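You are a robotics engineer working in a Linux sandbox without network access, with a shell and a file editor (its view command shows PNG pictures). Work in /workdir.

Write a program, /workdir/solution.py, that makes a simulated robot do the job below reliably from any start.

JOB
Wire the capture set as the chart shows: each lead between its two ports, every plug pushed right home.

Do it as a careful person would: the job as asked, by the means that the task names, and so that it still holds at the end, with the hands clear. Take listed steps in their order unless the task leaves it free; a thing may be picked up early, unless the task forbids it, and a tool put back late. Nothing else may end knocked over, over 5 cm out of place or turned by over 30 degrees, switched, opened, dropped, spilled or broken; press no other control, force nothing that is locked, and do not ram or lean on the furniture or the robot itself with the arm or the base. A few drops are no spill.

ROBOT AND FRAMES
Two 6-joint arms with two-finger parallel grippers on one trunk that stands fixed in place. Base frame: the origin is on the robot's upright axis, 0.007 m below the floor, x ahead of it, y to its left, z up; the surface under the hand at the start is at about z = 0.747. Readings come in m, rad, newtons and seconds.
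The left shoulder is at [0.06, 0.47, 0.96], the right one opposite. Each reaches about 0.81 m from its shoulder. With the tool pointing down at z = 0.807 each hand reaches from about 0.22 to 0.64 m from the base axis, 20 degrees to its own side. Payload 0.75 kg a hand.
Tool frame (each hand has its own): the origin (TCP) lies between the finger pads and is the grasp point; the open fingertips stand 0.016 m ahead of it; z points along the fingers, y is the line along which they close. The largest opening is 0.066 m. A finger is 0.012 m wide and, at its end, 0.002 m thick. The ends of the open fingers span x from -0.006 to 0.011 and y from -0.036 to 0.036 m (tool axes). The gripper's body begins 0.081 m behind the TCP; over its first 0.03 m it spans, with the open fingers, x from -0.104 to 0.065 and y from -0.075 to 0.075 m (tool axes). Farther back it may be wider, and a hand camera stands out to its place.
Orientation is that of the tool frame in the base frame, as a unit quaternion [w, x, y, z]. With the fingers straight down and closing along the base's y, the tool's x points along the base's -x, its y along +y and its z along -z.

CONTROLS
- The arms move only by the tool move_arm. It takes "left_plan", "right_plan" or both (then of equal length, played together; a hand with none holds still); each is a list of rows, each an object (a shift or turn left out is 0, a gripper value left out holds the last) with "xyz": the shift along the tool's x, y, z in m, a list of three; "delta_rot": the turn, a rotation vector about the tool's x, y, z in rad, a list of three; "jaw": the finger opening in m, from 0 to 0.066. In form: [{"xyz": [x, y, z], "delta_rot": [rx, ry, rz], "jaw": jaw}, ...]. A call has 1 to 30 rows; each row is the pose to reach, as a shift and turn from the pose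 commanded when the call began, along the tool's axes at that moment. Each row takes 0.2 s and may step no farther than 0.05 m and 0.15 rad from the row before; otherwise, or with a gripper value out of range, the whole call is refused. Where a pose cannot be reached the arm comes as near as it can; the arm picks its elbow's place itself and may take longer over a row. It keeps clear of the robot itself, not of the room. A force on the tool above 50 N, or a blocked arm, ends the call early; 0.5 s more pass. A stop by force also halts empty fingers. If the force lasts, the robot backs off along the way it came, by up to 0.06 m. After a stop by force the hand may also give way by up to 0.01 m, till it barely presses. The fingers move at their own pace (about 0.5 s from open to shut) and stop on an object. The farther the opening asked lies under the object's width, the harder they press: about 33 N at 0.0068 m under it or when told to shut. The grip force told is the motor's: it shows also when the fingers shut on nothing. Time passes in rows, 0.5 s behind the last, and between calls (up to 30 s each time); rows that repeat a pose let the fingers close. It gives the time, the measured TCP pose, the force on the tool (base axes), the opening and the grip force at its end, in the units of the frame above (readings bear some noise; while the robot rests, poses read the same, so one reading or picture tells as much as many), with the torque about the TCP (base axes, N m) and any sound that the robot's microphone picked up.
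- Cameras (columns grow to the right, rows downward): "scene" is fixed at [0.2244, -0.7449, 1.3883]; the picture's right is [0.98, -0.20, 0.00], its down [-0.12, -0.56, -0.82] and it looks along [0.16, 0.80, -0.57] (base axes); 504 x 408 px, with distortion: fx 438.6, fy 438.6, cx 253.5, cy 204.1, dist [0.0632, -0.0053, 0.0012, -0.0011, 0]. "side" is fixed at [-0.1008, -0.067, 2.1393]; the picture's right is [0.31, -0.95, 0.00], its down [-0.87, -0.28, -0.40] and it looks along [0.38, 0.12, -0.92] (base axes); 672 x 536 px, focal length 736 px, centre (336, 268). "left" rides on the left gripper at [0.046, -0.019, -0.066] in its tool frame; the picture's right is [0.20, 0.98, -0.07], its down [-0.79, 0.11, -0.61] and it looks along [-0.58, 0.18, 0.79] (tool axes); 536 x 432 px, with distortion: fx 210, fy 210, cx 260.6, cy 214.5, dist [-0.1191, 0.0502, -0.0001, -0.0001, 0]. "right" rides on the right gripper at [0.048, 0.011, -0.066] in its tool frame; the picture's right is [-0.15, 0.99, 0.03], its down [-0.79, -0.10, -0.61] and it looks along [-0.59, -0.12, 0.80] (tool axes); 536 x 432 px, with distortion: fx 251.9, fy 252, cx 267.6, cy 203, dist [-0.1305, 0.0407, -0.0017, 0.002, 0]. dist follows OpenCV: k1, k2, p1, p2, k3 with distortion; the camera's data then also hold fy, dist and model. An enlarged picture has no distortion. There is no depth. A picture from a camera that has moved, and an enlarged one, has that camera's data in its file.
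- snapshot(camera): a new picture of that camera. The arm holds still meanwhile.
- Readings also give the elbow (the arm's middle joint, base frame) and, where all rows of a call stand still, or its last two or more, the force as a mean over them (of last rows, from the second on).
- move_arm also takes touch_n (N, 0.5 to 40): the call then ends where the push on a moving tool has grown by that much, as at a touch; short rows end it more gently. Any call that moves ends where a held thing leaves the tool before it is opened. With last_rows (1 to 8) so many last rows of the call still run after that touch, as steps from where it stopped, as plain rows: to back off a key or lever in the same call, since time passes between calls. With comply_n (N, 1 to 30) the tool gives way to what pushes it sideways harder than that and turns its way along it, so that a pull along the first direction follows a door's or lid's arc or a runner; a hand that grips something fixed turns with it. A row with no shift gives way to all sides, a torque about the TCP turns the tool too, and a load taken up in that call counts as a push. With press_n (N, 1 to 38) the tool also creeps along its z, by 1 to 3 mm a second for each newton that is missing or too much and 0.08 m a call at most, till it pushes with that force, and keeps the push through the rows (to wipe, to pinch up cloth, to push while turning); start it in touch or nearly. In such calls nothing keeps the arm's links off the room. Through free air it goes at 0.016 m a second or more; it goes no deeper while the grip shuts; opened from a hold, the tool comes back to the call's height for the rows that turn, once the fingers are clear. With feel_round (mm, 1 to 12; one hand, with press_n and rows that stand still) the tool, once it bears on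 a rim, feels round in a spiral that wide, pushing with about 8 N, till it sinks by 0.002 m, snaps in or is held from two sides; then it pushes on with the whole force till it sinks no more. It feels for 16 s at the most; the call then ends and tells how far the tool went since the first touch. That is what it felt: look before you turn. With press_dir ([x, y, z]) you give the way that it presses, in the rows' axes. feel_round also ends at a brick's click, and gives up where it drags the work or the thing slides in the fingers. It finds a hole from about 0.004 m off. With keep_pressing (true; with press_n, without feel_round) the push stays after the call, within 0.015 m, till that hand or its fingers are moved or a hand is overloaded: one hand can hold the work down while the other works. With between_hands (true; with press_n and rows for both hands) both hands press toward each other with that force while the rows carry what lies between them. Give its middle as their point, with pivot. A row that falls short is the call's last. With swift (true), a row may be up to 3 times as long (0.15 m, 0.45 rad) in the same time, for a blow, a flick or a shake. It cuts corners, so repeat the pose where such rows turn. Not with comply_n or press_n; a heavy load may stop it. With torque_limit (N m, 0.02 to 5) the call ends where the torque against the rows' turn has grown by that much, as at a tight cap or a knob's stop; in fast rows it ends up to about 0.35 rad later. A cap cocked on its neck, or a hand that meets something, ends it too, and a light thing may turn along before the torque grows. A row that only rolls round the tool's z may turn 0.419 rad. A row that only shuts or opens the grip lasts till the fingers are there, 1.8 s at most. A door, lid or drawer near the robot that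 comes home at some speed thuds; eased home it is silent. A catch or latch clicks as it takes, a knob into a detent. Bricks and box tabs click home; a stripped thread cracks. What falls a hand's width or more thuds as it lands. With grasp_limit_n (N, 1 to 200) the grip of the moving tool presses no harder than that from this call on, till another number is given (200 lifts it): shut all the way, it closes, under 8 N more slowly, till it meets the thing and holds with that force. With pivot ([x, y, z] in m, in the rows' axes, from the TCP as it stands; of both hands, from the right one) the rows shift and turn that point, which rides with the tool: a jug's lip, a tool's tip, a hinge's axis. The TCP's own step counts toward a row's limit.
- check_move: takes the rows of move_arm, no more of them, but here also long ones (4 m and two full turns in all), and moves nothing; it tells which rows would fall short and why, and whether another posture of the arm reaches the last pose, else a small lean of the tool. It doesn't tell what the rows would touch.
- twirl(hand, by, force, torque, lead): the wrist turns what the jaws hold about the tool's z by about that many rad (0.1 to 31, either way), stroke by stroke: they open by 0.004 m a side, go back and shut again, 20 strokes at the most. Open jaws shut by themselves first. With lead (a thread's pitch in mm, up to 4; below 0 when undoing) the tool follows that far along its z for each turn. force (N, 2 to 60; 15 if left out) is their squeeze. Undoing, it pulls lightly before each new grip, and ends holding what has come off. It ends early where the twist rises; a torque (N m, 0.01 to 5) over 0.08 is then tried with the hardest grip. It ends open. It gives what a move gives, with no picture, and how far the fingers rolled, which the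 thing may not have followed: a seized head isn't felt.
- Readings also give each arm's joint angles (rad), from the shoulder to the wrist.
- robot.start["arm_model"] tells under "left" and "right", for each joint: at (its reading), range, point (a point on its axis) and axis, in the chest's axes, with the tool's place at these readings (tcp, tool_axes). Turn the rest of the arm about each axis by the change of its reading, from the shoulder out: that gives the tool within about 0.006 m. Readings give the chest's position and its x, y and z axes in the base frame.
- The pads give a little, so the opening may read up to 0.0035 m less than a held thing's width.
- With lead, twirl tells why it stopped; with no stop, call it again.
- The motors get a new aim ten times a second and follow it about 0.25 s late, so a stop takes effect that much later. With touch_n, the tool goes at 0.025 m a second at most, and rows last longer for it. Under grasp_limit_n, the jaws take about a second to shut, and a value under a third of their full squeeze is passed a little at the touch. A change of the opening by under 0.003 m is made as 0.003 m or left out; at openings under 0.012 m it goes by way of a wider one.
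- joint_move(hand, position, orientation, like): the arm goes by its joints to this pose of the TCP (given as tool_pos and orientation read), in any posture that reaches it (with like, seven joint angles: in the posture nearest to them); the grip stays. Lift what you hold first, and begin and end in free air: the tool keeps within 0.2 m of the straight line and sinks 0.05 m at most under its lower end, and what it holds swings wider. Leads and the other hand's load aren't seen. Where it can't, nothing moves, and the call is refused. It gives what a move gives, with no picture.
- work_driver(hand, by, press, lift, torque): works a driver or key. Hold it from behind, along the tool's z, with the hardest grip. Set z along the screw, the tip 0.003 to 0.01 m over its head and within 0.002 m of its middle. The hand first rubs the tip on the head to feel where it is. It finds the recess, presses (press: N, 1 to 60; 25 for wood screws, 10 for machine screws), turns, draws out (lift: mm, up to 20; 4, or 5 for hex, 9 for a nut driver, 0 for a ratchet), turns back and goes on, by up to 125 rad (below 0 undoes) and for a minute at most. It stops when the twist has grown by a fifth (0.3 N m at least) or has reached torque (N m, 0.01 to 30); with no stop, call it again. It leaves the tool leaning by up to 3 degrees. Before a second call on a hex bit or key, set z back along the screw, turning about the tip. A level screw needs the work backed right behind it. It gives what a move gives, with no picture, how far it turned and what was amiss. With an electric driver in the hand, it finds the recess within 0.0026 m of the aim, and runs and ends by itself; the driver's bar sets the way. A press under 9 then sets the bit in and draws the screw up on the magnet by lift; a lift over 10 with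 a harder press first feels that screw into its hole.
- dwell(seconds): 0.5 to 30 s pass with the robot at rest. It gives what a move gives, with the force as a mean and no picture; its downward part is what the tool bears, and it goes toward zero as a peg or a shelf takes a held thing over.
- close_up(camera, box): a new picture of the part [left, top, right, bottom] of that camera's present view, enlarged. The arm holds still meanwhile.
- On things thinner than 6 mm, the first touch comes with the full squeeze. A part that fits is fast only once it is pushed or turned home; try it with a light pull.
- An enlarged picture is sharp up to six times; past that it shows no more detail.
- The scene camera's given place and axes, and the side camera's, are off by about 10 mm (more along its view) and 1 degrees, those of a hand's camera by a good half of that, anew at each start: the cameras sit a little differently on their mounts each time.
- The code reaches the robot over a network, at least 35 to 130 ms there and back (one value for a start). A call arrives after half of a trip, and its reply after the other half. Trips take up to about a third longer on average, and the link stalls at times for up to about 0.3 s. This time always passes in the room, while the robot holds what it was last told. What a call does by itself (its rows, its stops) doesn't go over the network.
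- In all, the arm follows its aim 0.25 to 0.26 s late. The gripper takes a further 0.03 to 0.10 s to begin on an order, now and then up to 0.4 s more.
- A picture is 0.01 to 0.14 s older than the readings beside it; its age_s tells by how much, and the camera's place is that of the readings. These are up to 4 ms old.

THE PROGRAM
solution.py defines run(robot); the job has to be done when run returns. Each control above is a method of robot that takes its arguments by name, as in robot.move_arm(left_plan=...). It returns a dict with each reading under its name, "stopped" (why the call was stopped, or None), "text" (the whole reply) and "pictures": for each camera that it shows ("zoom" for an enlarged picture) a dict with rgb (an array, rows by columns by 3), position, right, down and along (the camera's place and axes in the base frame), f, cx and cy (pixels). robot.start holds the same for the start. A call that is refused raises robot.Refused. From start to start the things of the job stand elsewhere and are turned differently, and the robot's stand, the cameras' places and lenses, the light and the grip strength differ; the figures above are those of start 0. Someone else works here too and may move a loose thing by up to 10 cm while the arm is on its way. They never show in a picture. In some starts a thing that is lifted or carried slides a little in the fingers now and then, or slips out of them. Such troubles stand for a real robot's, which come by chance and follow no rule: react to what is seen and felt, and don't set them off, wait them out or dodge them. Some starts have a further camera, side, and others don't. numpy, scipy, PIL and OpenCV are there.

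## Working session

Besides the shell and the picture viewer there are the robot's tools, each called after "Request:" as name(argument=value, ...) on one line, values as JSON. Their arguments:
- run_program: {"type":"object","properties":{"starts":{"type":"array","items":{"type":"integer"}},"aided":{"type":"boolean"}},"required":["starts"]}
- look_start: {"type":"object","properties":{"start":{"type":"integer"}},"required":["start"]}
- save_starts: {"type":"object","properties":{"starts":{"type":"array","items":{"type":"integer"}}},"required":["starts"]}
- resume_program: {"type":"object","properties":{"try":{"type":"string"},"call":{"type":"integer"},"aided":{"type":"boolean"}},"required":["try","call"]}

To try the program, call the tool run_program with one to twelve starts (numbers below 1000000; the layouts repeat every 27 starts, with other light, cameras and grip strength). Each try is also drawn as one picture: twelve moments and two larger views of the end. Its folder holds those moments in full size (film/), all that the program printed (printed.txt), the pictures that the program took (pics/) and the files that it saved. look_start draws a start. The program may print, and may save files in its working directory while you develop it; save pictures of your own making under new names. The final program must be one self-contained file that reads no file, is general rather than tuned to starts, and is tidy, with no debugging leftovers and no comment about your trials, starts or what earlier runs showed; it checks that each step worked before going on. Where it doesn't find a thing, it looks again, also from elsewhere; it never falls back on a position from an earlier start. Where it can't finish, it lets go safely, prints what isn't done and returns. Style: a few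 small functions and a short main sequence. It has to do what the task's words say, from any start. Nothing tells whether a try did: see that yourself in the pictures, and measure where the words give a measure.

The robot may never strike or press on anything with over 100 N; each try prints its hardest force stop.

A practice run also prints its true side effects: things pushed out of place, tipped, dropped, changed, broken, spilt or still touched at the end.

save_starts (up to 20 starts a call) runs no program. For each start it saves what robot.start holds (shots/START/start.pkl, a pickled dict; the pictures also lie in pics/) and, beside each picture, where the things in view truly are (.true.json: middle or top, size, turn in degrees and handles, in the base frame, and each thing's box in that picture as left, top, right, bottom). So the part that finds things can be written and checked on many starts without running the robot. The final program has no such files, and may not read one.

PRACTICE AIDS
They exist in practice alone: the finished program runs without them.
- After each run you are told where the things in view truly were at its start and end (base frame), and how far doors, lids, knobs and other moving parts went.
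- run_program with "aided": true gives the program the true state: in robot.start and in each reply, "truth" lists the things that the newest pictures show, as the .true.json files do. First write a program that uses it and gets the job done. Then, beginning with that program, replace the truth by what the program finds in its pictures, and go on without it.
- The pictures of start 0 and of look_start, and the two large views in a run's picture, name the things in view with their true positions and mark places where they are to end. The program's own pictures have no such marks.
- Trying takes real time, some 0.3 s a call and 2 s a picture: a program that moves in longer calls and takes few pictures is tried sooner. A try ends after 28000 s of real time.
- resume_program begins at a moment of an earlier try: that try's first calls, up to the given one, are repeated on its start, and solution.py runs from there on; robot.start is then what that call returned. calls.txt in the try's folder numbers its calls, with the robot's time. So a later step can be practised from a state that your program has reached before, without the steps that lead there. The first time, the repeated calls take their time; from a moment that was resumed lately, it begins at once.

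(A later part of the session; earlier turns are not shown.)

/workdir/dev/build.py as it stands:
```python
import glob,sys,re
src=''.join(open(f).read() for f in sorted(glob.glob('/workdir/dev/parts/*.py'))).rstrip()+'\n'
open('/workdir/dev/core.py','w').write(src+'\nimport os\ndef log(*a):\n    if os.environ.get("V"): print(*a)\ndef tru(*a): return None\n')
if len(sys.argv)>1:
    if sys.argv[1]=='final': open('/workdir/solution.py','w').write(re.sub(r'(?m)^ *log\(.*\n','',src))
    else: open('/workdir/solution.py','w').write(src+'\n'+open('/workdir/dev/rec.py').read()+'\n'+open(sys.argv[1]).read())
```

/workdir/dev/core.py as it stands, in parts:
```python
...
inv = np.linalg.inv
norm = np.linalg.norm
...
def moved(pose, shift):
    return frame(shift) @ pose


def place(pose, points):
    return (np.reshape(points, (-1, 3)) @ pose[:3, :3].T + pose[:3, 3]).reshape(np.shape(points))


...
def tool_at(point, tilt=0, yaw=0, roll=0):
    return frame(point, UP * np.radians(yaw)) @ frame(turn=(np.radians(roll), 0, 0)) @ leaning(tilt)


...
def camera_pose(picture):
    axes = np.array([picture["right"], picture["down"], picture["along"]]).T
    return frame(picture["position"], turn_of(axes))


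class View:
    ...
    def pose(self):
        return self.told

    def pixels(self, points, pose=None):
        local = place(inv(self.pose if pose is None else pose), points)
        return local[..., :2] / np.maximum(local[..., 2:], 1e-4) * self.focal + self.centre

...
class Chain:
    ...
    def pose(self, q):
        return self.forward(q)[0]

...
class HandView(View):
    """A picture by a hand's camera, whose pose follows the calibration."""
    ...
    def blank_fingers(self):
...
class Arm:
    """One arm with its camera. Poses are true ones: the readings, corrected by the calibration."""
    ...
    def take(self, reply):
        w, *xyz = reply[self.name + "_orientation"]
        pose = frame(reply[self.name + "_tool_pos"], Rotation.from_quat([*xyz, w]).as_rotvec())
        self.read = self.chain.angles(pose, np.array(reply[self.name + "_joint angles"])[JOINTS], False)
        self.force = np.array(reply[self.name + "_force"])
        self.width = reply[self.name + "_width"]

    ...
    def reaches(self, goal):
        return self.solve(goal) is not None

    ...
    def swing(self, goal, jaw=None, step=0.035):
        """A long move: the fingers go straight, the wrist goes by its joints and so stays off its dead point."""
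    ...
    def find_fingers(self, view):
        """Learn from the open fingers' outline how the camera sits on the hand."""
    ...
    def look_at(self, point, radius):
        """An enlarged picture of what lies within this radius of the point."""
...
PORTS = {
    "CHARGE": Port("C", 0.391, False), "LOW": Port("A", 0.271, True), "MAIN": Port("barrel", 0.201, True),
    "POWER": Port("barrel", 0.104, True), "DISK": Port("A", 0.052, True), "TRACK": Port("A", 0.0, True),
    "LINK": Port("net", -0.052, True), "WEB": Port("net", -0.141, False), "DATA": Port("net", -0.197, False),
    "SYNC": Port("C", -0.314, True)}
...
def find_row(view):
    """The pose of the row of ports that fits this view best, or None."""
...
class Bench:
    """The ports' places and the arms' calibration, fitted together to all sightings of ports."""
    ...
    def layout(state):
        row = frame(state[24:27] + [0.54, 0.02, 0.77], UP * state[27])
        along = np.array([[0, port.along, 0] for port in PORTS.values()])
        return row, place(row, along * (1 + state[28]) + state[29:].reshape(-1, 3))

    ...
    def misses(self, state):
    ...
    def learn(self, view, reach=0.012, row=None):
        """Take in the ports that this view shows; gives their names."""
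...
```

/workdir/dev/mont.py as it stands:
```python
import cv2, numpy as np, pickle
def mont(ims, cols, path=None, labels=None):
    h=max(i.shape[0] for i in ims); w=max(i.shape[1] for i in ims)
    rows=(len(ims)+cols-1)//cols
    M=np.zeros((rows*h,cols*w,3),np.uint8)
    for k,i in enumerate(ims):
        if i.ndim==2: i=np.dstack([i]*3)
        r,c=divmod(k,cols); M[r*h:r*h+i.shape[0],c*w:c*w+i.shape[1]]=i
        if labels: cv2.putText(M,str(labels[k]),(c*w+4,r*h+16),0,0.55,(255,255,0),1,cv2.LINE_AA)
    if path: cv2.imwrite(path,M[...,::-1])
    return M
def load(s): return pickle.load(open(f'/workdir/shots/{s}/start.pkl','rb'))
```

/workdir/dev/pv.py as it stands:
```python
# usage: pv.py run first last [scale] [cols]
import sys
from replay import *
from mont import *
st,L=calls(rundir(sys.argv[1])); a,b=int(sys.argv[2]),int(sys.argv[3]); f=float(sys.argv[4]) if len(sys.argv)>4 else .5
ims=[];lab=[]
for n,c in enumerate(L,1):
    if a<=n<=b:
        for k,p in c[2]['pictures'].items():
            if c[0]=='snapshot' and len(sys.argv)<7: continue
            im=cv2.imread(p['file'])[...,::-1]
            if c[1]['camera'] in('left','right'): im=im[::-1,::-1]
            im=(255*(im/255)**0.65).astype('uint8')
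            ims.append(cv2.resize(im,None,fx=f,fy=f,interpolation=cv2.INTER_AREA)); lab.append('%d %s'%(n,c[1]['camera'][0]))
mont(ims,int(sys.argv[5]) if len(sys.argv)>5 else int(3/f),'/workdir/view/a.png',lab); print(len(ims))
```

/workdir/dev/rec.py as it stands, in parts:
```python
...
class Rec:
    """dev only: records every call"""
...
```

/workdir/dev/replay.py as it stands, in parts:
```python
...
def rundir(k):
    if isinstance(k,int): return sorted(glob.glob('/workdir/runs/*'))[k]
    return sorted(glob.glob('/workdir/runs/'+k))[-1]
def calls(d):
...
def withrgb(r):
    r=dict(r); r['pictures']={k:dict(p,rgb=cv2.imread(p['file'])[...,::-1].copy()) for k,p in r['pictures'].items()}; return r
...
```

View /workdir/view/a.png

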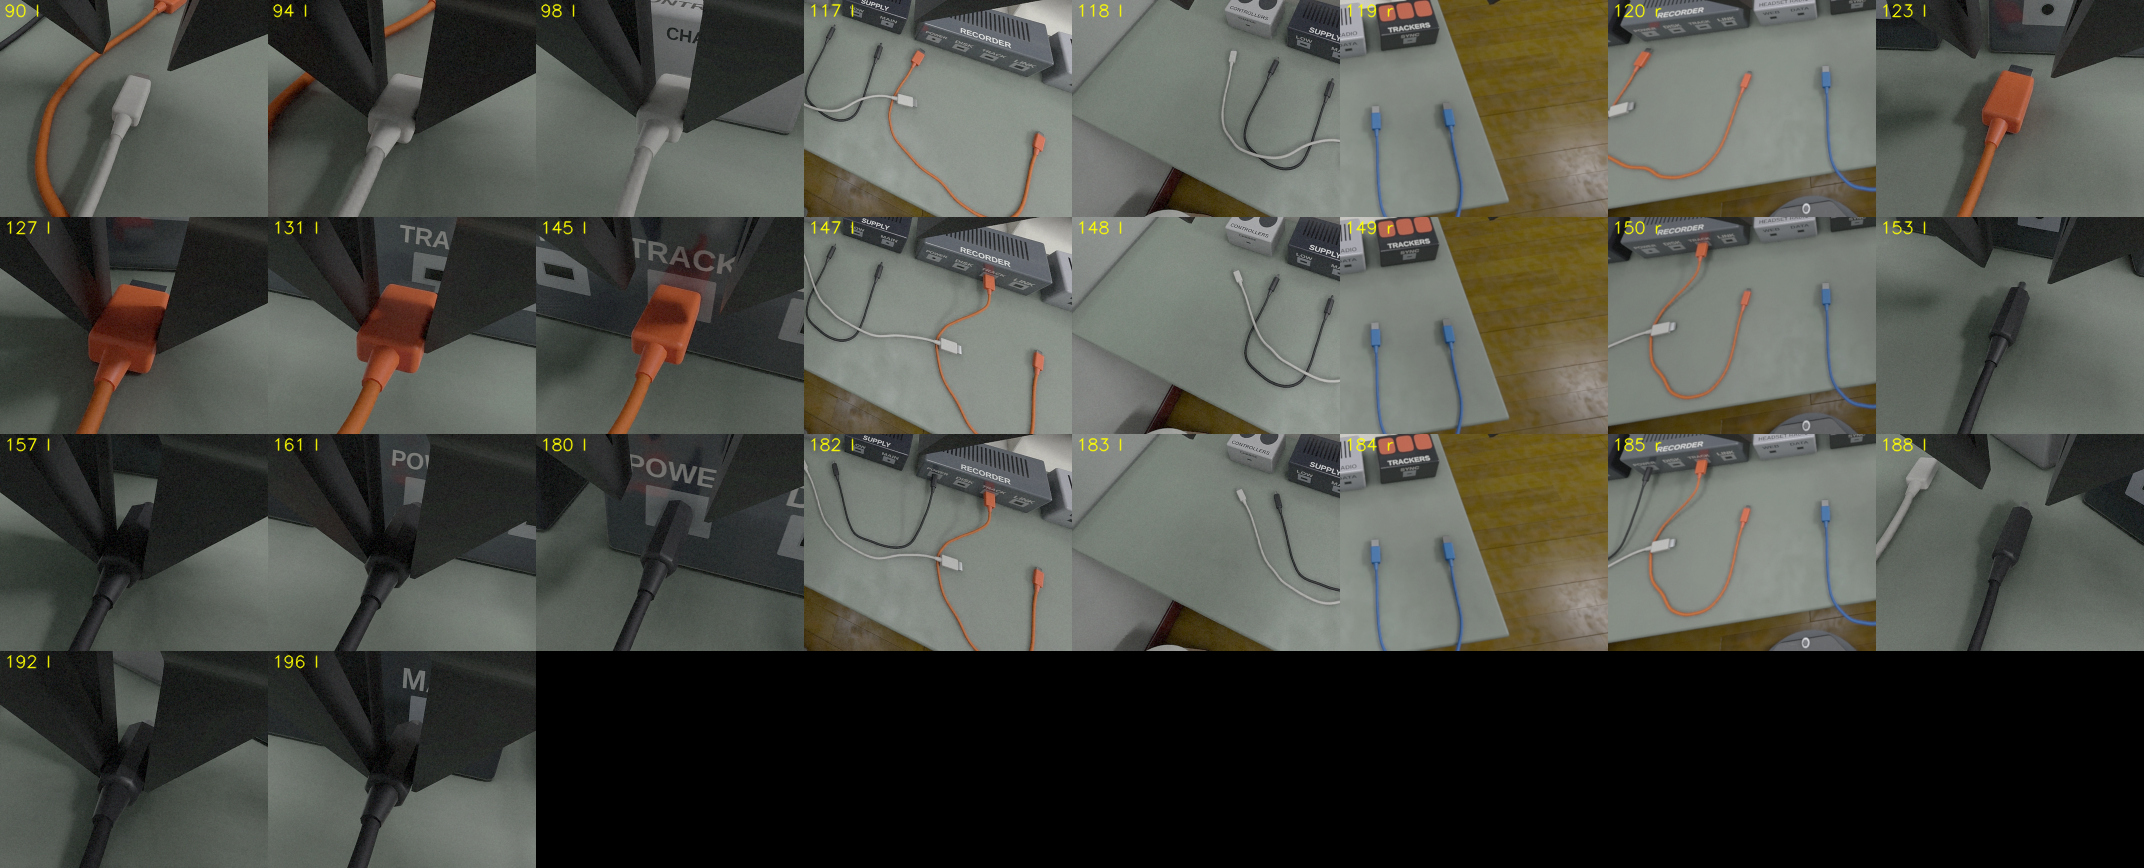

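```bash
cd /workdir/dev; cat > an15.py <<'E'
from cal import *
for r in ('013_start0','013_start2','013_start12'):
    d=rundir(r); state,tips=pickle.load(open(d+'/state.pkl','rb')); print(r,state[28]*1000); print(state[29:].reshape(-1,3).T*1000)
    st,L=calls(d); B=Bench([]); B.row,B.spots=B.layout(state)
    print({tuple(t['size']) for t in st['truth'] if t['name']=='white plug'})
    for n,c in enumerate(L,1):
        if c[0]=='close_up' and c[2].get('truth'):
            for t in c[2]['truth']:
                if 'plug' in t['name'] and n in (98,266,262): print(n,t)
E
python3 an15.py | cut -c1-200; sed -n 98,112p ../runs/013_start12/calls.txt | cut -c1-100
```

```text
013_start0 -0.595084955595912
[[ 0.2  0.1  0.1 -0.1 -0.2 -0.1 -0.  -0.1 -0.2  0.4]
 [ 0.2 -0.1  0.   0.1 -0.1 -0.2  0.  -0.2 -0.3  0.5]
 [-0.1 -0.1 -0.1 -0.1 -0.1 -0.   0.1  0.1  0.1  0.1]]
{(0.012, 0.009, 0.041), (0.017, 0.01, 0.047)}
98 {'name': 'black plug', 'centre': [0.444, 0.443, 0.753], 'size': [0.012, 0.012, 0.048], 'yaw': -99.0, 'tilt': 90, 'foot_top_z': [0.746, 0.759]}
98 {'name': 'black plug', 'centre': [0.426, 0.335, 0.753], 'size': [0.012, 0.012, 0.048], 'yaw': -99.0, 'tilt': 90, 'foot_top_z': [0.746, 0.759]}
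98 {'name': 'white plug', 'centre': [0.396, 0.231, 0.751], 'size': [0.012, 0.009, 0.041], 'yaw': -92.0, 'tilt': 90, 'foot_top_z': [0.747, 0.755]}
98 {'name': 'white plug', 'centre': [0.391, 0.112, 0.752], 'size': [0.017, 0.01, 0.047], 'yaw': -94.0, 'tilt': 90, 'foot_top_z': [0.747, 0.757]}
98 {'name': 'orange plug', 'centre': [0.477, 0.032, 0.797], 'size': [0.017, 0.01, 0.047], 'yaw': -89.0, 'tilt': 90, 'foot_top_z': [0.792, 0.802]}
98 {'name': 'orange plug', 'centre': [0.397, -0.026, 0.751], 'size': [0.012, 0.009, 0.041], 'yaw': -84.0, 'tilt': 90, 'foot_top_z': [0.747, 0.755]}
98 {'name': 'blue plug', 'centre': [0.464, -0.209, 0.753], 'size': [0.015, 0.013, 0.049], 'yaw': -101.0, 'tilt': 90, 'foot_top_z': [0.747, 0.76]}
98 {'name': 'blue plug', 'centre': [0.44, -0.327, 0.753], 'size': [0.015, 0.013, 0.049], 'yaw': -101.0, 'tilt': 90, 'foot_top_z': [0.747, 0.76]}
266 {'name': 'black plug', 'centre': [0.499, 0.439, 0.781], 'size': [0.012, 0.012, 0.048], 'yaw': -15.0, 'tilt': 88, 'foot_top_z': [0.772, 0.79]}
266 {'name': 'black plug', 'centre': [0.525, 0.138, 0.778], 'size': [0.012, 0.012, 0.048], 'yaw': -89.0, 'tilt': 91, 'foot_top_z': [0.772, 0.785]}
266 {'name': 'white plug', 'centre': [0.521, 0.424, 0.777], 'size': [0.012, 0.009, 0.041], 'yaw': -88.0, 'tilt': 89, 'foot_top_z': [0.773, 0.782]}
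266 {'name': 'white plug', 'centre': [0.398, 0.186, 0.752], 'size': [0.017, 0.01, 0.047], 'yaw': -159.0, 'tilt': 90, 'foot_top_z': [0.747, 0.757]}
266 {'name': 'orange plug', 'centre': [0.526, 0.033, 0.778], 'size': [0.017, 0.01, 0.047], 'yaw': -88.0, 'tilt': 90, 'foot_top_z': [0.773, 0.784]}
266 {'name': 'orange plug', 'centre': [0.535, -0.28, 0.777], 'size': [0.012, 0.009, 0.041], 'yaw': -90.0, 'tilt': 90, 'foot_top_z': [0.773, 0.781]}
266 {'name': 'blue plug', 'centre': [0.53, -0.018, 0.778], 'size': [0.015, 0.013, 0.049], 'yaw': -89.0, 'tilt': 92, 'foot_top_z': [0.771, 0.785]}
266 {'name': 'blue plug', 'centre': [0.442, -0.268, 0.753], 'size': [0.015, 0.013, 0.049], 'yaw': -150.0, 'tilt': 90, 'foot_top_z': [0.747, 0.76]}
013_start2 -0.2311633401086805
[[ 0.2 -0.1  0.1 -0.2 -0.2  0.4 -0.1 -0.5  0.1  0.3]
 [-0.   0.2 -0.  -0.2 -0.   0.2 -0.  -0.2  0.1  0.1]
 [ 0.3  0.4  0.2  0.1 -0.1 -0.3 -0.1  0.1 -0.3 -0.3]]
{(0.017, 0.01, 0.047), (0.012, 0.009, 0.04)}
98 {'name': 'black plug', 'centre': [0.391, 0.391, 0.751], 'size': [0.012, 0.012, 0.048], 'yaw': -84.0, 'tilt': 90, 'foot_top_z': [0.745, 0.757]}
98 {'name': 'black plug', 'centre': [0.402, 0.282, 0.751], 'size': [0.012, 0.012, 0.048], 'yaw': -84.0, 'tilt': 90, 'foot_top_z': [0.745, 0.757]}
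98 {'name': 'white plug', 'centre': [0.468, 0.245, 0.749], 'size': [0.012, 0.009, 0.04], 'yaw': -117.0, 'tilt': 90, 'foot_top_z': [0.745, 0.754]}
98 {'name': 'white plug', 'centre': [0.414, 0.138, 0.75], 'size': [0.017, 0.01, 0.047], 'yaw': -117.0, 'tilt': 90, 'foot_top_z': [0.745, 0.755]}
98 {'name': 'orange plug', 'centre': [0.401, 0.056, 0.75], 'size': [0.017, 0.01, 0.047], 'yaw': -97.0, 'tilt': 90, 'foot_top_z': [0.745, 0.755]}
98 {'name': 'orange plug', 'centre': [0.372, -0.162, 0.749], 'size': [0.012, 0.009, 0.04], 'yaw': -97.0, 'tilt': 90, 'foot_top_z': [0.745, 0.754]}
98 {'name': 'blue plug', 'centre': [0.368, -0.213, 0.752], 'size': [0.015, 0.013, 0.049], 'yaw': -115.0, 'tilt': 90, 'foot_top_z': [0.745, 0.758]}
98 {'name': 'blue plug', 'centre': [0.317, -0.321, 0.752], 'size': [0.015, 0.013, 0.049], 'yaw': -115.0, 'tilt': 90, 'foot_top_z': [0.745, 0.758]}
262 {'name': 'black plug', 'centre': [0.391, 0.391, 0.751], 'size': [0.012, 0.012, 0.048], 'yaw': -84.0, 'tilt': 90, 'foot_top_z': [0.745, 0.757]}
262 {'name': 'black plug', 'centre': [0.403, 0.284, 0.751], 'size': [0.012, 0.012, 0.048], 'yaw': -84.0, 'tilt': 90, 'foot_top_z': [0.745, 0.757]}
262 {'name': 'white plug', 'centre': [0.526, 0.379, 0.776], 'size': [0.012, 0.009, 0.04], 'yaw': -96.0, 'tilt': 89, 'foot_top_z': [0.771, 0.781]}
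262 {'name': 'white plug', 'centre': [0.42, 0.147, 0.75], 'size': [0.017, 0.01, 0.047], 'yaw': -158.0, 'tilt': 90, 'foot_top_z': [0.745, 0.755]}
262 {'name': 'orange plug', 'centre': [0.48, -0.01, 0.777], 'size': [0.017, 0.01, 0.047], 'yaw': -95.0, 'tilt': 90, 'foot_top_z': [0.772, 0.782]}
262 {'name': 'orange plug', 'centre': [0.449, -0.322, 0.777], 'size': [0.012, 0.009, 0.04], 'yaw': -97.0, 'tilt': 85, 'foot_top_z': [0.771, 0.783]}
262 {'name': 'blue plug', 'centre': [0.478, -0.062, 0.777], 'size': [0.015, 0.013, 0.049], 'yaw': -94.0, 'tilt': 90, 'foot_top_z': [0.771, 0.784]}
262 {'name': 'blue plug', 'centre': [0.462, -0.206, 0.777], 'size': [0.015, 0.013, 0.049], 'yaw': -94.0, 'tilt': 90, 'foot_top_z': [0.771, 0.784]}
266 {'name': 'black plug', 'centre': [0.391, 0.391, 0.751], 'size': [0.012, 0.012, 0.048], 'yaw': -84.0, 'tilt': 90, 'foot_top_z': [0.745, 0.757]}
266 {'name': 'black plug', 'centre': [0.403, 0.284, 0.751], 'size': [0.012, 0.012, 0.048], 'yaw': -84.0, 'tilt': 90, 'foot_top_z': [0.745, 0.757]}
266 {'name': 'white plug', 'centre': [0.526, 0.379, 0.776], 'size': [0.012, 0.009, 0.04], 'yaw': -96.0, 'tilt': 89, 'foot_top_z': [0.771, 0.781]}
266 {'name': 'white plug', 'centre': [0.42, 0.147, 0.75], 'size': [0.017, 0.01, 0.047], 'yaw': -158.0, 'tilt': 90, 'foot_top_z': [0.745, 0.755]}
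266 {'name': 'orange plug', 'centre': [0.48, -0.01, 0.777], 'size': [0.017, 0.01, 0.047], 'yaw': -95.0, 'tilt': 90, 'foot_top_z': [0.772, 0.782]}
266 {'name': 'orange plug', 'centre': [0.449, -0.322, 0.777], 'size': [0.012, 0.009, 0.04], 'yaw': -97.0, 'tilt': 85, 'foot_top_z': [0.771, 0.783]}
266 {'name': 'blue plug', 'centre': [0.478, -0.062, 0.777], 'size': [0.015, 0.013, 0.049], 'yaw': -94.0, 'tilt': 90, 'foot_top_z': [0.771, 0.784]}
266 {'name': 'blue plug', 'centre': [0.462, -0.206, 0.777], 'size': [0.015, 0.013, 0.049], 'yaw': -94.0, 'tilt': 90, 'foot_top_z': [0.771, 0.784]}
013_start12 -1.3658377923447487
[[-0.   0.1  0.2  0.2 -0.2 -0.1 -0.1 -0.2 -0.1  0.3]
 [-0.2 -0.2  0.1  0.3  0.2  0.2  0.1 -0.3 -0.3  0.1]
 [-0.5  0.1  0.1  0.2  0.2  0.2  0.2 -0.  -0.  -0.4]]
{(0.012, 0.008, 0.04), (0.017, 0.01, 0.047)}
98 {'name': 'black plug', 'centre': [0.539, 0.364, 0.742], 'size': [0.012, 0.012, 0.048], 'yaw': -98.0, 'tilt': 90, 'foot_top_z': [0.736, 0.748]}
98 {'name': 'black plug', 'centre': [0.525, 0.254, 0.742], 'size': [0.012, 0.012, 0.048], 'yaw': -97.0, 'tilt': 90, 'foot_top_z': [0.736, 0.748]}
98 {'name': 'white plug', 'centre': [0.536, 0.443, 0.79], 'size': [0.012, 0.008, 0.04], 'yaw': -96.0, 'tilt': 87, 'foot_top_z': [0.785, 0.796]}
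98 {'name': 'white plug', 'centre': [0.443, 0.187, 0.741], 'size': [0.017, 0.01, 0.047], 'yaw': -156.0, 'tilt': 87, 'foot_top_z': [0.735, 0.747]}
98 {'name': 'orange plug', 'centre': [0.535, 0.175, 0.741], 'size': [0.017, 0.01, 0.047], 'yaw': -113.0, 'tilt': 90, 'foot_top_z': [0.736, 0.746]}
98 {'name': 'orange plug', 'centre': [0.446, -0.026, 0.74], 'size': [0.012, 0.008, 0.04], 'yaw': -115.0, 'tilt': 90, 'foot_top_z': [0.736, 0.744]}
98 {'name': 'blue plug', 'centre': [0.417, -0.171, 0.742], 'size': [0.015, 0.013, 0.049], 'yaw': -101.0, 'tilt': 90, 'foot_top_z': [0.736, 0.749]}
98 {'name': 'blue plug', 'centre': [0.395, -0.289, 0.742], 'size': [0.015, 0.013, 0.049], 'yaw': -100.0, 'tilt': 90, 'foot_top_z': [0.736, 0.749]}
98 160.6 s close_up
99 162.8 s move_arm
100 165.2 s move_arm
101 167.4 s move_arm
102 168.3 s move_arm
103 169.3 s move_arm
104 170.3 s move_arm
105 171.2 s move_arm
106 172.2 s move_arm
107 173.2 s move_arm
108 174.2 s move_arm
109 175.1 s move_arm
110 176.1 s move_arm
111 178.7 s move_arm
112 181.1 s move_arm
```

```bash
cd /workdir/dev; cat >> rec.py <<'E'
def zoom(robot,cam,point,half):
    p=robot.snapshot(camera=cam)['pictures'][cam]; l=place(inv(camera_pose(p)),np.array(point,float))
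    K=np.array([[p['f'],0,p['cx']],[0,p['f'],p['cy']],[0,0,1]]); m=cv2.projectPoints(l[None],np.zeros(3),np.zeros(3),K,np.array(p.get('dist',np.zeros(5)),float))[0].ravel()
    robot.close_up(camera=cam,box=[int(v) for v in (*(m-half),*(m+half))])
E
cat > exp5.py <<'E'
def run(robot):
    robot=Rec(robot)
    robot.close_up(camera='left',box=[240,120,400,250])
    zoom(robot,'scene',(0.58,0.44,0.768),35)
    try: zoom(robot,'side',(0.58,0.44,0.768),45)
    except Exception as e: print(e)
    print([t for t in robot.truth if t['name']=='white plug'][0])
E
python3 build.py exp5.py
```

```text
(no output)
```

Request:
resume_program(try="013_start12", call=104, aided=true)

```text
start 12: the program ran to its end; ended at 171 s after 5 calls; force stops 0; side effects: white lead a is still touched; picture: runs/014_start12/film.png
truly, at the start (base frame, m): black lead middle [0.437, 0.321, 0.738]; black plug middle [0.539, 0.364, 0.742], turned -98.0 degrees; black plug middle [0.525, 0.254, 0.742], turned -97.0 degrees; white lead middle [0.331, 0.128, 0.739]; white plug middle [0.427, 0.181, 0.741], turned -94.0 degrees; white plug middle [0.427, 0.065, 0.741], turned -93.0 degrees; orange lead middle [0.391, 0.118, 0.738]; orange plug middle [0.535, 0.175, 0.741], turned -113.0 degrees; orange plug middle [0.446, -0.026, 0.74], turned -115.0 degrees; blue lead middle [0.309, -0.212, 0.738]; blue plug middle [0.417, -0.171, 0.742], turned -101.0 degrees; blue plug middle [0.395, -0.289, 0.742], turned -100.0 degrees
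truly, at the end (base frame, m): black lead middle [0.437, 0.322, 0.738]; black plug middle [0.539, 0.364, 0.742], turned -98.0 degrees; black plug middle [0.525, 0.254, 0.742], turned -97.0 degrees; white lead middle [0.458, 0.355, 0.749]; white plug middle [0.583, 0.439, 0.769], turned -95.0 degrees; white plug middle [0.445, 0.191, 0.741], turned -163.0 degrees; orange lead middle [0.391, 0.118, 0.738]; orange plug middle [0.535, 0.175, 0.741], turned -113.0 degrees; orange plug middle [0.446, -0.026, 0.74], turned -115.0 degrees; blue lead middle [0.309, -0.212, 0.738]; blue plug middle [0.417, -0.171, 0.742], turned -101.0 degrees; blue plug middle [0.395, -0.289, 0.742], turned -100.0 degrees; wiring chart middle [0.794, 0.344, 0.893], turned -95.0 degrees; clay teapot middle [0.955, 0.332, 0.762], turned 73.0 degrees
{'name': 'white plug', 'centre': [0.583, 0.439, 0.769], 'size': [0.012, 0.008, 0.04], 'yaw': -95.0, 'tilt': 86, 'foot_top_z': [0.763, 0.775]}
```

```bash
cd /workdir/dev; python3 pv.py '014*' 0 20 1 3
```

```text
3
```

View /workdir/view/a.png

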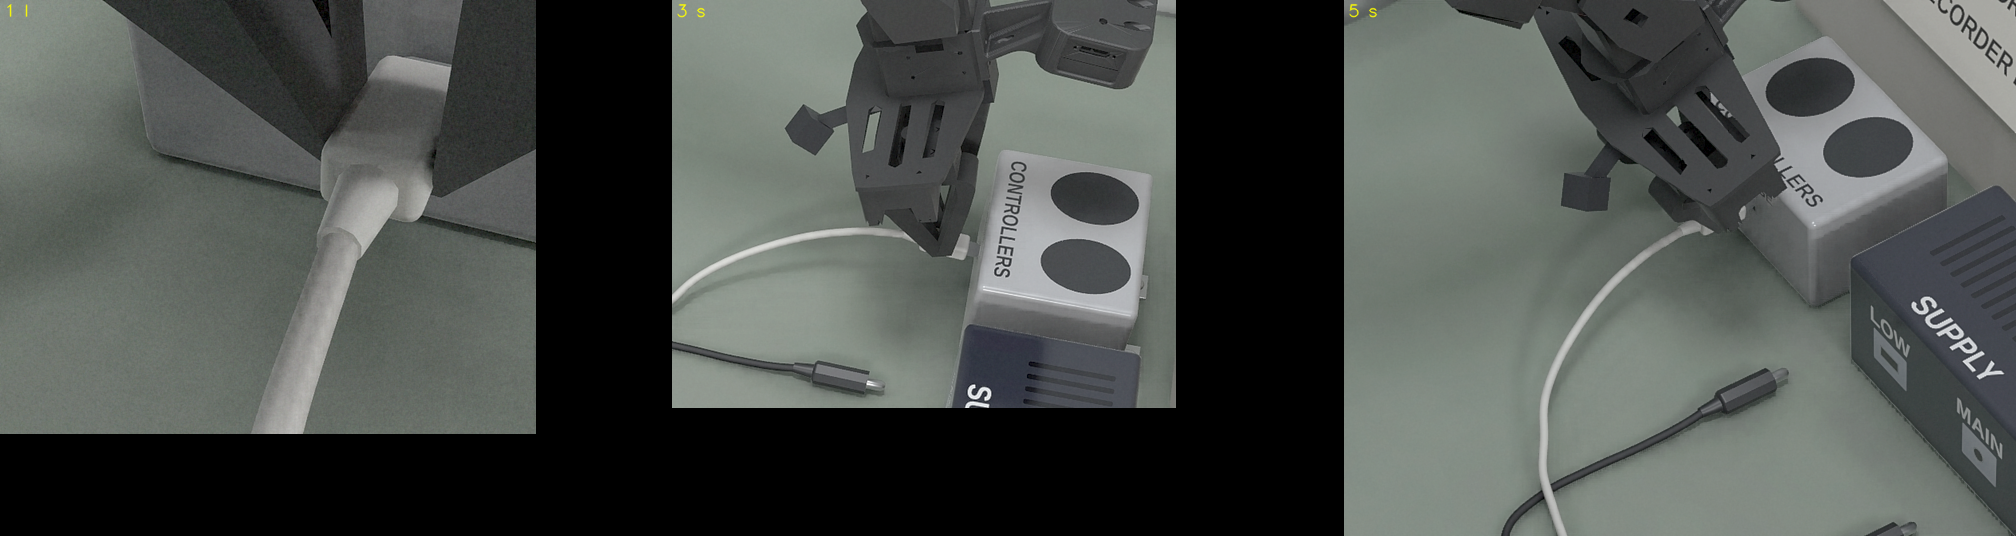

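```bash
cd /workdir/dev; cat > exp5.py <<'E'
def run(robot):
    robot=Rec(robot); r=robot.start
    w,*xyz=r['left_orientation']; R=Rotation.from_quat([*xyz,w]).as_matrix(); way=R.T@np.array([np.cos(-0.087),np.sin(-0.087),0])
    print(r['left_tool_pos'],r['left_force'],r['clock'])
    for n in (12,20):
        r=robot.move_arm(left_plan=[{}]*3,press_n=n,feel_round=2,press_dir=way.tolist())
        print(r['left_tool_pos'],r['left_force'],r['clock'],[l for l in r['text'].split('\n') if not l.startswith(('left_','right_','chest','clock'))])
        zoom(robot,'scene',(0.58,0.44,0.768),35)
        print([t for t in robot.truth if t['name']=='white plug'][0])
E
python3 build.py exp5.py
```

```text
(no output)
```

Request:
resume_program(try="013_start12", call=101, aided=true)

```text
start 12: the program ran to its end; ended at 202 s after 6 calls; force stops 0; side effects: white lead a is still touched; picture: runs/015_start12/film.png
truly, at the start (base frame, m): black lead middle [0.437, 0.321, 0.738]; black plug middle [0.539, 0.364, 0.742], turned -98.0 degrees; black plug middle [0.525, 0.254, 0.742], turned -97.0 degrees; white lead middle [0.331, 0.128, 0.739]; white plug middle [0.427, 0.181, 0.741], turned -94.0 degrees; white plug middle [0.427, 0.065, 0.741], turned -93.0 degrees; orange lead middle [0.391, 0.118, 0.738]; orange plug middle [0.535, 0.175, 0.741], turned -113.0 degrees; orange plug middle [0.446, -0.026, 0.74], turned -115.0 degrees; blue lead middle [0.309, -0.212, 0.738]; blue plug middle [0.417, -0.171, 0.742], turned -101.0 degrees; blue plug middle [0.395, -0.289, 0.742], turned -100.0 degrees
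truly, at the end (base frame, m): black lead middle [0.437, 0.322, 0.738]; black plug middle [0.539, 0.364, 0.742], turned -98.0 degrees; black plug middle [0.525, 0.254, 0.742], turned -97.0 degrees; white lead middle [0.457, 0.355, 0.748]; white plug middle [0.583, 0.439, 0.769], turned -95.0 degrees; white plug middle [0.445, 0.191, 0.741], turned -163.0 degrees; orange lead middle [0.391, 0.118, 0.738]; orange plug middle [0.535, 0.175, 0.741], turned -113.0 degrees; orange plug middle [0.446, -0.026, 0.74], turned -115.0 degrees; blue lead middle [0.309, -0.212, 0.738]; blue plug middle [0.417, -0.171, 0.742], turned -101.0 degrees; blue plug middle [0.395, -0.289, 0.742], turned -100.0 degrees; wiring chart middle [0.794, 0.344, 0.893], turned -95.0 degrees; clay teapot middle [0.955, 0.332, 0.762], turned 73.0 degrees
[0.5838, 0.4466, 0.7821] [-6.0, 0.3, 1.8] 167.4
[0.5845, 0.4453, 0.782] [-25.3, 1.2, 4.2] 184.5 ["left joints allow a turn about the tool's z of: [2.793, -3.142]", 'the left tool went since the first touch: [0.0007, -0.0002, 0.0002]']
{'name': 'white plug', 'centre': [0.583, 0.439, 0.769], 'size': [0.012, 0.008, 0.04], 'yaw': -95.0, 'tilt': 86, 'foot_top_z': [0.763, 0.775]}
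[0.5849, 0.4455, 0.7814] [-10.5, 0.9, 7.1] 201.4 ["left joints allow a turn about the tool's z of: [2.793, -3.142]", 'the left tool went since the first touch: [0.0003, -0.0003, -0.0006]']
{'name': 'white plug', 'centre': [0.583, 0.439, 0.769], 'size': [0.012, 0.008, 0.04], 'yaw': -95.0, 'tilt': 89, 'foot_top_z': [0.764, 0.773]}
```

```bash
cd /workdir/dev; cat > exp5.py <<'E'
def run(robot):
    robot=Rec(robot); r=robot.start
    robot.start=dict(robot.start); robot.start['pictures']={h:robot.snapshot(camera=h)['pictures'][h] for h in ('left','right')}
    print(robot.start.keys())
    R=Arm(robot,'right'); 
    for p in (tool_at((0.5,0.04,0.86),t,y) for t in (45,40,50) for y in (80,70,60)):
        if R.reaches(p): break
    R.swing(moved(p,(-0.05,-0.05,0.05))); R.swing(p)
    R.look_at((0.592,0.44,0.768),0.04)
    zoom(robot,'scene',(0.446,-0.026,0.74),35)
    zoom(robot,'scene',(0.58,0.44,0.768),35)
    robot.move_arm(left_plan=[{'xyz':[0.014*k,0,-0.005*k]} for k in (0.5,1,1.5,1.5)])
    zoom(robot,'scene',(0.58,0.44,0.768),35)
    R.look_at((0.592,0.44,0.768),0.04)
E
python3 build.py exp5.py
```

```text
(no output)
```

Request:
resume_program(try="013_start12", call=101, aided=true)

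```text
start 12: the program ran to its end; ended at 176 s after 13 calls; force stops 0; side effects: white lead a is still touched; picture: runs/016_start12/film.png
truly, at the start (base frame, m): black lead middle [0.437, 0.321, 0.738]; black plug middle [0.539, 0.364, 0.742], turned -98.0 degrees; black plug middle [0.525, 0.254, 0.742], turned -97.0 degrees; white lead middle [0.331, 0.128, 0.739]; white plug middle [0.427, 0.181, 0.741], turned -94.0 degrees; white plug middle [0.427, 0.065, 0.741], turned -93.0 degrees; orange lead middle [0.391, 0.118, 0.738]; orange plug middle [0.535, 0.175, 0.741], turned -113.0 degrees; orange plug middle [0.446, -0.026, 0.74], turned -115.0 degrees; blue lead middle [0.309, -0.212, 0.738]; blue plug middle [0.417, -0.171, 0.742], turned -101.0 degrees; blue plug middle [0.395, -0.289, 0.742], turned -100.0 degrees
truly, at the end (base frame, m): black lead middle [0.437, 0.322, 0.738]; black plug middle [0.539, 0.364, 0.742], turned -98.0 degrees; black plug middle [0.525, 0.254, 0.742], turned -97.0 degrees; white lead middle [0.442, 0.357, 0.746]; white plug middle [0.558, 0.441, 0.751], turned -96.0 degrees; white plug middle [0.446, 0.191, 0.741], turned -166.0 degrees; orange lead middle [0.391, 0.118, 0.738]; orange plug middle [0.535, 0.175, 0.741], turned -113.0 degrees; orange plug middle [0.446, -0.026, 0.74], turned -115.0 degrees; blue lead middle [0.309, -0.212, 0.738]; blue plug middle [0.417, -0.171, 0.742], turned -101.0 degrees; blue plug middle [0.395, -0.289, 0.742], turned -100.0 degrees; wiring chart middle [0.794, 0.344, 0.893], turned -95.0 degrees; tea tray leaflet middle [0.755, -0.149, 0.861], turned 85.0 degrees; clay teapot middle [0.955, 0.332, 0.762], turned 73.0 degrees
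dict_keys(['stopped', 'text', 'clock', 'left_tool_pos', 'left_orientation', 'left_force', 'left_moment', 'left_width', 'left_gripper_force', 'left_joint angles', 'left_elbow', 'right_tool_pos', 'right_orientation', 'right_force', 'right_moment', 'right_width', 'right_gripper_force', 'right_joint angles', 'right_elbow', "left joints allow a turn about the tool's z of", 'chest position', 'chest axes', 'truth', 'pictures', 'arm_model'])
```

```bash
cd /workdir/dev; python3 pv.py '016*' 0 20 1.3 3
```

```text
5
```

View /workdir/view/a.png

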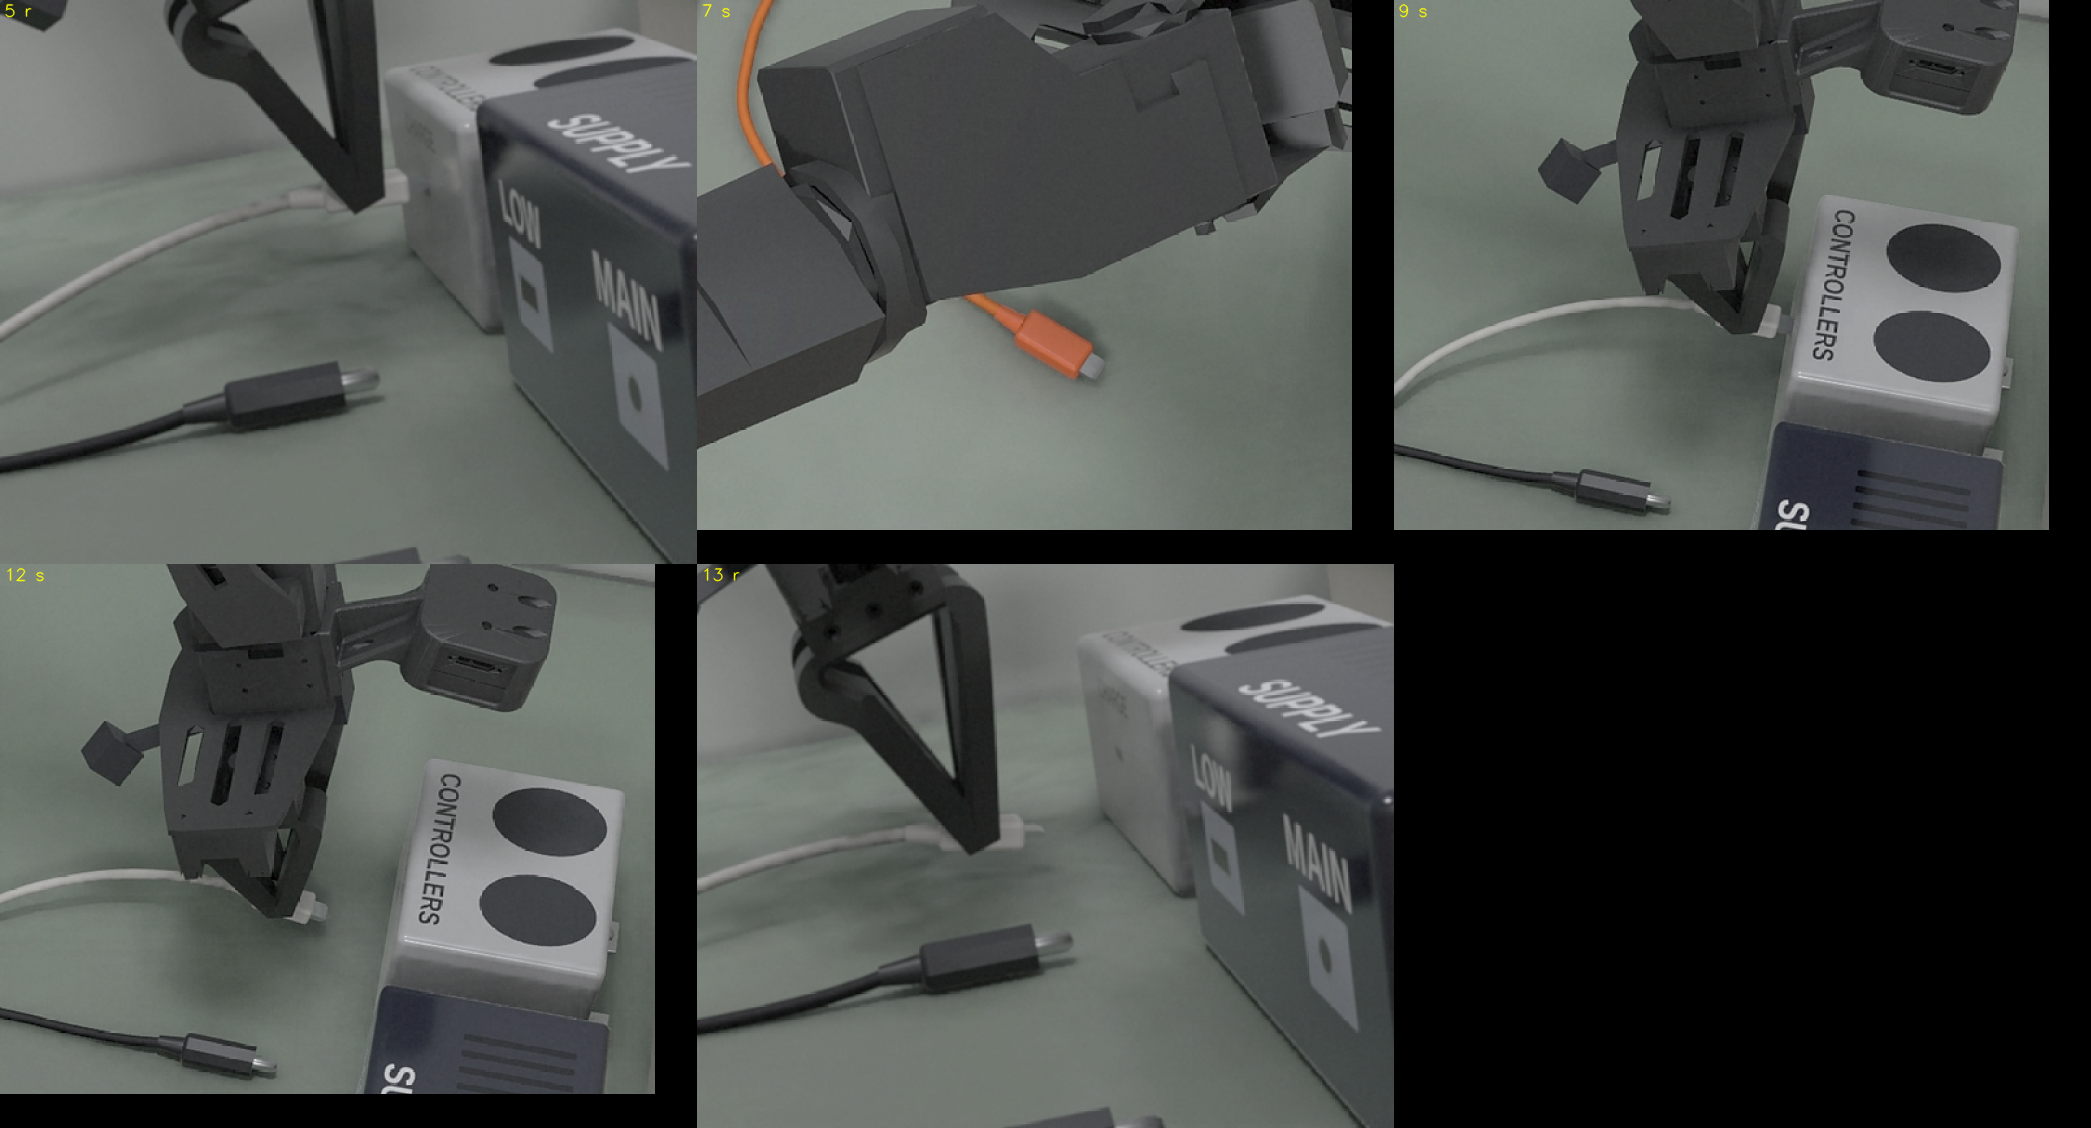

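```bash
cd /workdir/dev; cat > cal2.py <<'E'
from cal import *
def recal(d,sx=None,verbose=False):
    st,C=calls(d)
    class R: start=st
    A={h:Arm(R,h) for h in ('left','right')}; B=Bench(list(A.values())); good={'left':0,'right':0}
    if sx: B.spread[29::3]=sx
    for k,(n,kw,r) in enumerate(C,1):
        if n=='snapshot': break
        if n!='close_up':
            for a in A.values(): a.take(r)
            continue
        a=A[kw['camera']]
        if a.pose[2,3]>1.02: break
        v=HandView(withrgb(r)['pictures']['zoom'],a); v.n=k
        if a.tips_seen is None: a.find_fingers(v); continue
        v.blank_fingers()
        if good[a.name]<2:
            row=find_row(v); good[a.name]+= row is not None and len(B.learn(v,0.015,row))>=3
        else: B.learn(v,0.02 if kw['box'][2]-kw['box'][0]>500 else 0.008)
    for a in A.values(): a.robot=None
    return A,B
def resid(B):
    for v,w,px in B.sightings:
        e=(v.pixels(B.spots[w])-px)/v.focal*norm(B.spots[w]-v.pose[:3,3],axis=1,keepdims=True)*1000
        print(v.n,v.arm.name[0],' '.join('%s%s'%(list(PORTS)[i][:2],np.round(x,1).tolist()) for i,x in zip(w,e)))
if __name__=='__main__':
    for r in sys.argv[1:]:
        A,B=recal(rundir(r),0.004); print(r,round(B.misses(B.state).std(),2),B.state[28]*1000); print(B.state[29:].reshape(-1,3).T*1000)
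        pickle.dump((A,B),open('/tmp/cal_%s.pkl'%r,'wb'))
E
python3 cal2.py 013_start0 013_start2 013_start12 010_start1 010_start13 010_start17; python3 -c "
from cal2 import *
A,B=pickle.load(open('/tmp/cal_013_start2.pkl','rb')); resid(B)"
```

```text
013_start0 0.36 -1.0446527981791143
[[ 0.9  0.1  0.1 -0.4 -0.7 -0.5 -0.2 -0.3 -0.4  1.4]
 [ 0.3 -0.1  0.1 -0.  -0.2 -0.3  0.  -0.1 -0.1  0.4]
 [-0.3 -0.  -0.1  0.   0.  -0.   0.1  0.2  0.2 -0.1]]
013_start2 0.41 -0.662634111116794
[[ 0.6 -0.2  0.4 -0.6 -0.4  0.4 -0.2 -0.7 -0.6  1.1]
 [ 0.   0.1 -0.  -0.2 -0.1  0.1  0.   0.1 -0.  -0. ]
 [ 0.2  0.5  0.1  0.2 -0.1 -0.5 -0.1  0.2  0.1 -0.5]]
013_start12 0.52 -1.8091928542469728
[[ 0.3  0.4  0.4  0.5 -0.7 -0.4 -0.6 -0.9 -0.6  1.7]
 [-0.1 -0.1  0.   0.2  0.1  0.1  0.1 -0.2 -0.1  0. ]
 [-0.4  0.1  0.2  0.1  0.3  0.2  0.2  0.1  0.1 -0.9]]
010_start1 0.46 -0.8243474333255963
[[ 0.2 -0.5  0.   0.2  0.1 -0.  -0.   0.4 -0.6  0.3]
 [ 0.3  0.1  0.1 -0.3 -0.4 -0.4 -0.1  0.2  0.1  0.2]
 [-0.2  0.3  0.1  0.1  0.1  0.3  0.3 -0.6  0.  -0.4]]
010_start13 0.29 -1.2846203715517555
[[ 0.2 -0.2  0.1  0.3 -0.2 -0.2 -0.1 -0.1 -0.4  0.5]
 [-0.2 -0.1  0.2  0.   0.   0.1  0.1  0.1 -0.1 -0.2]
 [-0.2  0.3  0.1  0.1  0.2  0.2 -0.  -0.3 -0.  -0.3]]
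010_start17 0.32 1.6128029743877685
[[-0.7 -0.6 -0.3  0.4  0.8  1.   0.9 -0.5 -0.6 -0.7]
 [ 0.7 -0.1 -0.3 -0.3 -0.3 -0.1  0.  -0.1  0.   0.4]
 [ 0.1  0.2  0.2  0.1 -0.3 -0.3 -0.3  0.1  0.1  0.1]]
8 l LO[0.3, 0.0] MA[0.3, 0.2] DI[-0.2, 0.2] TR[-0.1, 0.7]
10 l LO[0.0, 0.1] MA[0.1, 0.2]
12 l CH[0.4, -0.2] LO[0.6, -0.1] PO[0.0, -0.4] DI[-0.4, -0.3]
15 l LO[-0.1, 0.4] PO[0.3, 0.0] DI[0.5, 0.2]
18 l PO[0.2, -0.1] DI[0.2, 0.2]
21 l LO[-0.4, -0.1] MA[-0.2, 0.3] TR[-0.3, -0.5]
24 l CH[0.0, -0.1] LO[-0.1, -0.3]
27 l CH[0.6, 0.4]
30 l CH[-0.1, -0.2]
33 l LO[0.1, -0.1]
36 l MA[-0.0, -0.2]
39 l PO[-0.1, -0.2]
42 l DI[-0.1, -0.1]
45 l TR[0.3, 0.3]
51 r PO[-0.2, -0.1] DI[-0.0, 0.0] TR[-0.2, 0.0] LI[0.1, 0.1] WE[0.1, 0.2] DA[0.1, 0.2] SY[-1.0, 0.6]
53 r LI[-0.1, 0.1] WE[-0.0, 0.1]
55 r TR[-0.1, -0.0] LI[0.4, -0.1] WE[0.5, 0.0] DA[0.3, 0.0] SY[-0.4, 0.3]
58 r DI[0.3, -0.5] TR[-0.1, -0.5] WE[-0.2, -0.3]
61 r PO[0.3, 0.3] TR[0.7, -0.1] LI[0.4, -0.2] WE[0.1, -0.3]
64 r LI[-0.1, 0.1] WE[-0.1, 0.0] DA[-0.0, -0.2]
67 r DA[-0.1, 0.2]
70 r WE[-0.3, -0.1] SY[0.3, 0.1]
73 r SY[0.2, 0.0]
76 r DA[-0.1, -0.1]
79 r WE[-0.0, 0.1]
82 r LI[-0.1, 0.0]
85 r TR[-0.2, -0.1]
```

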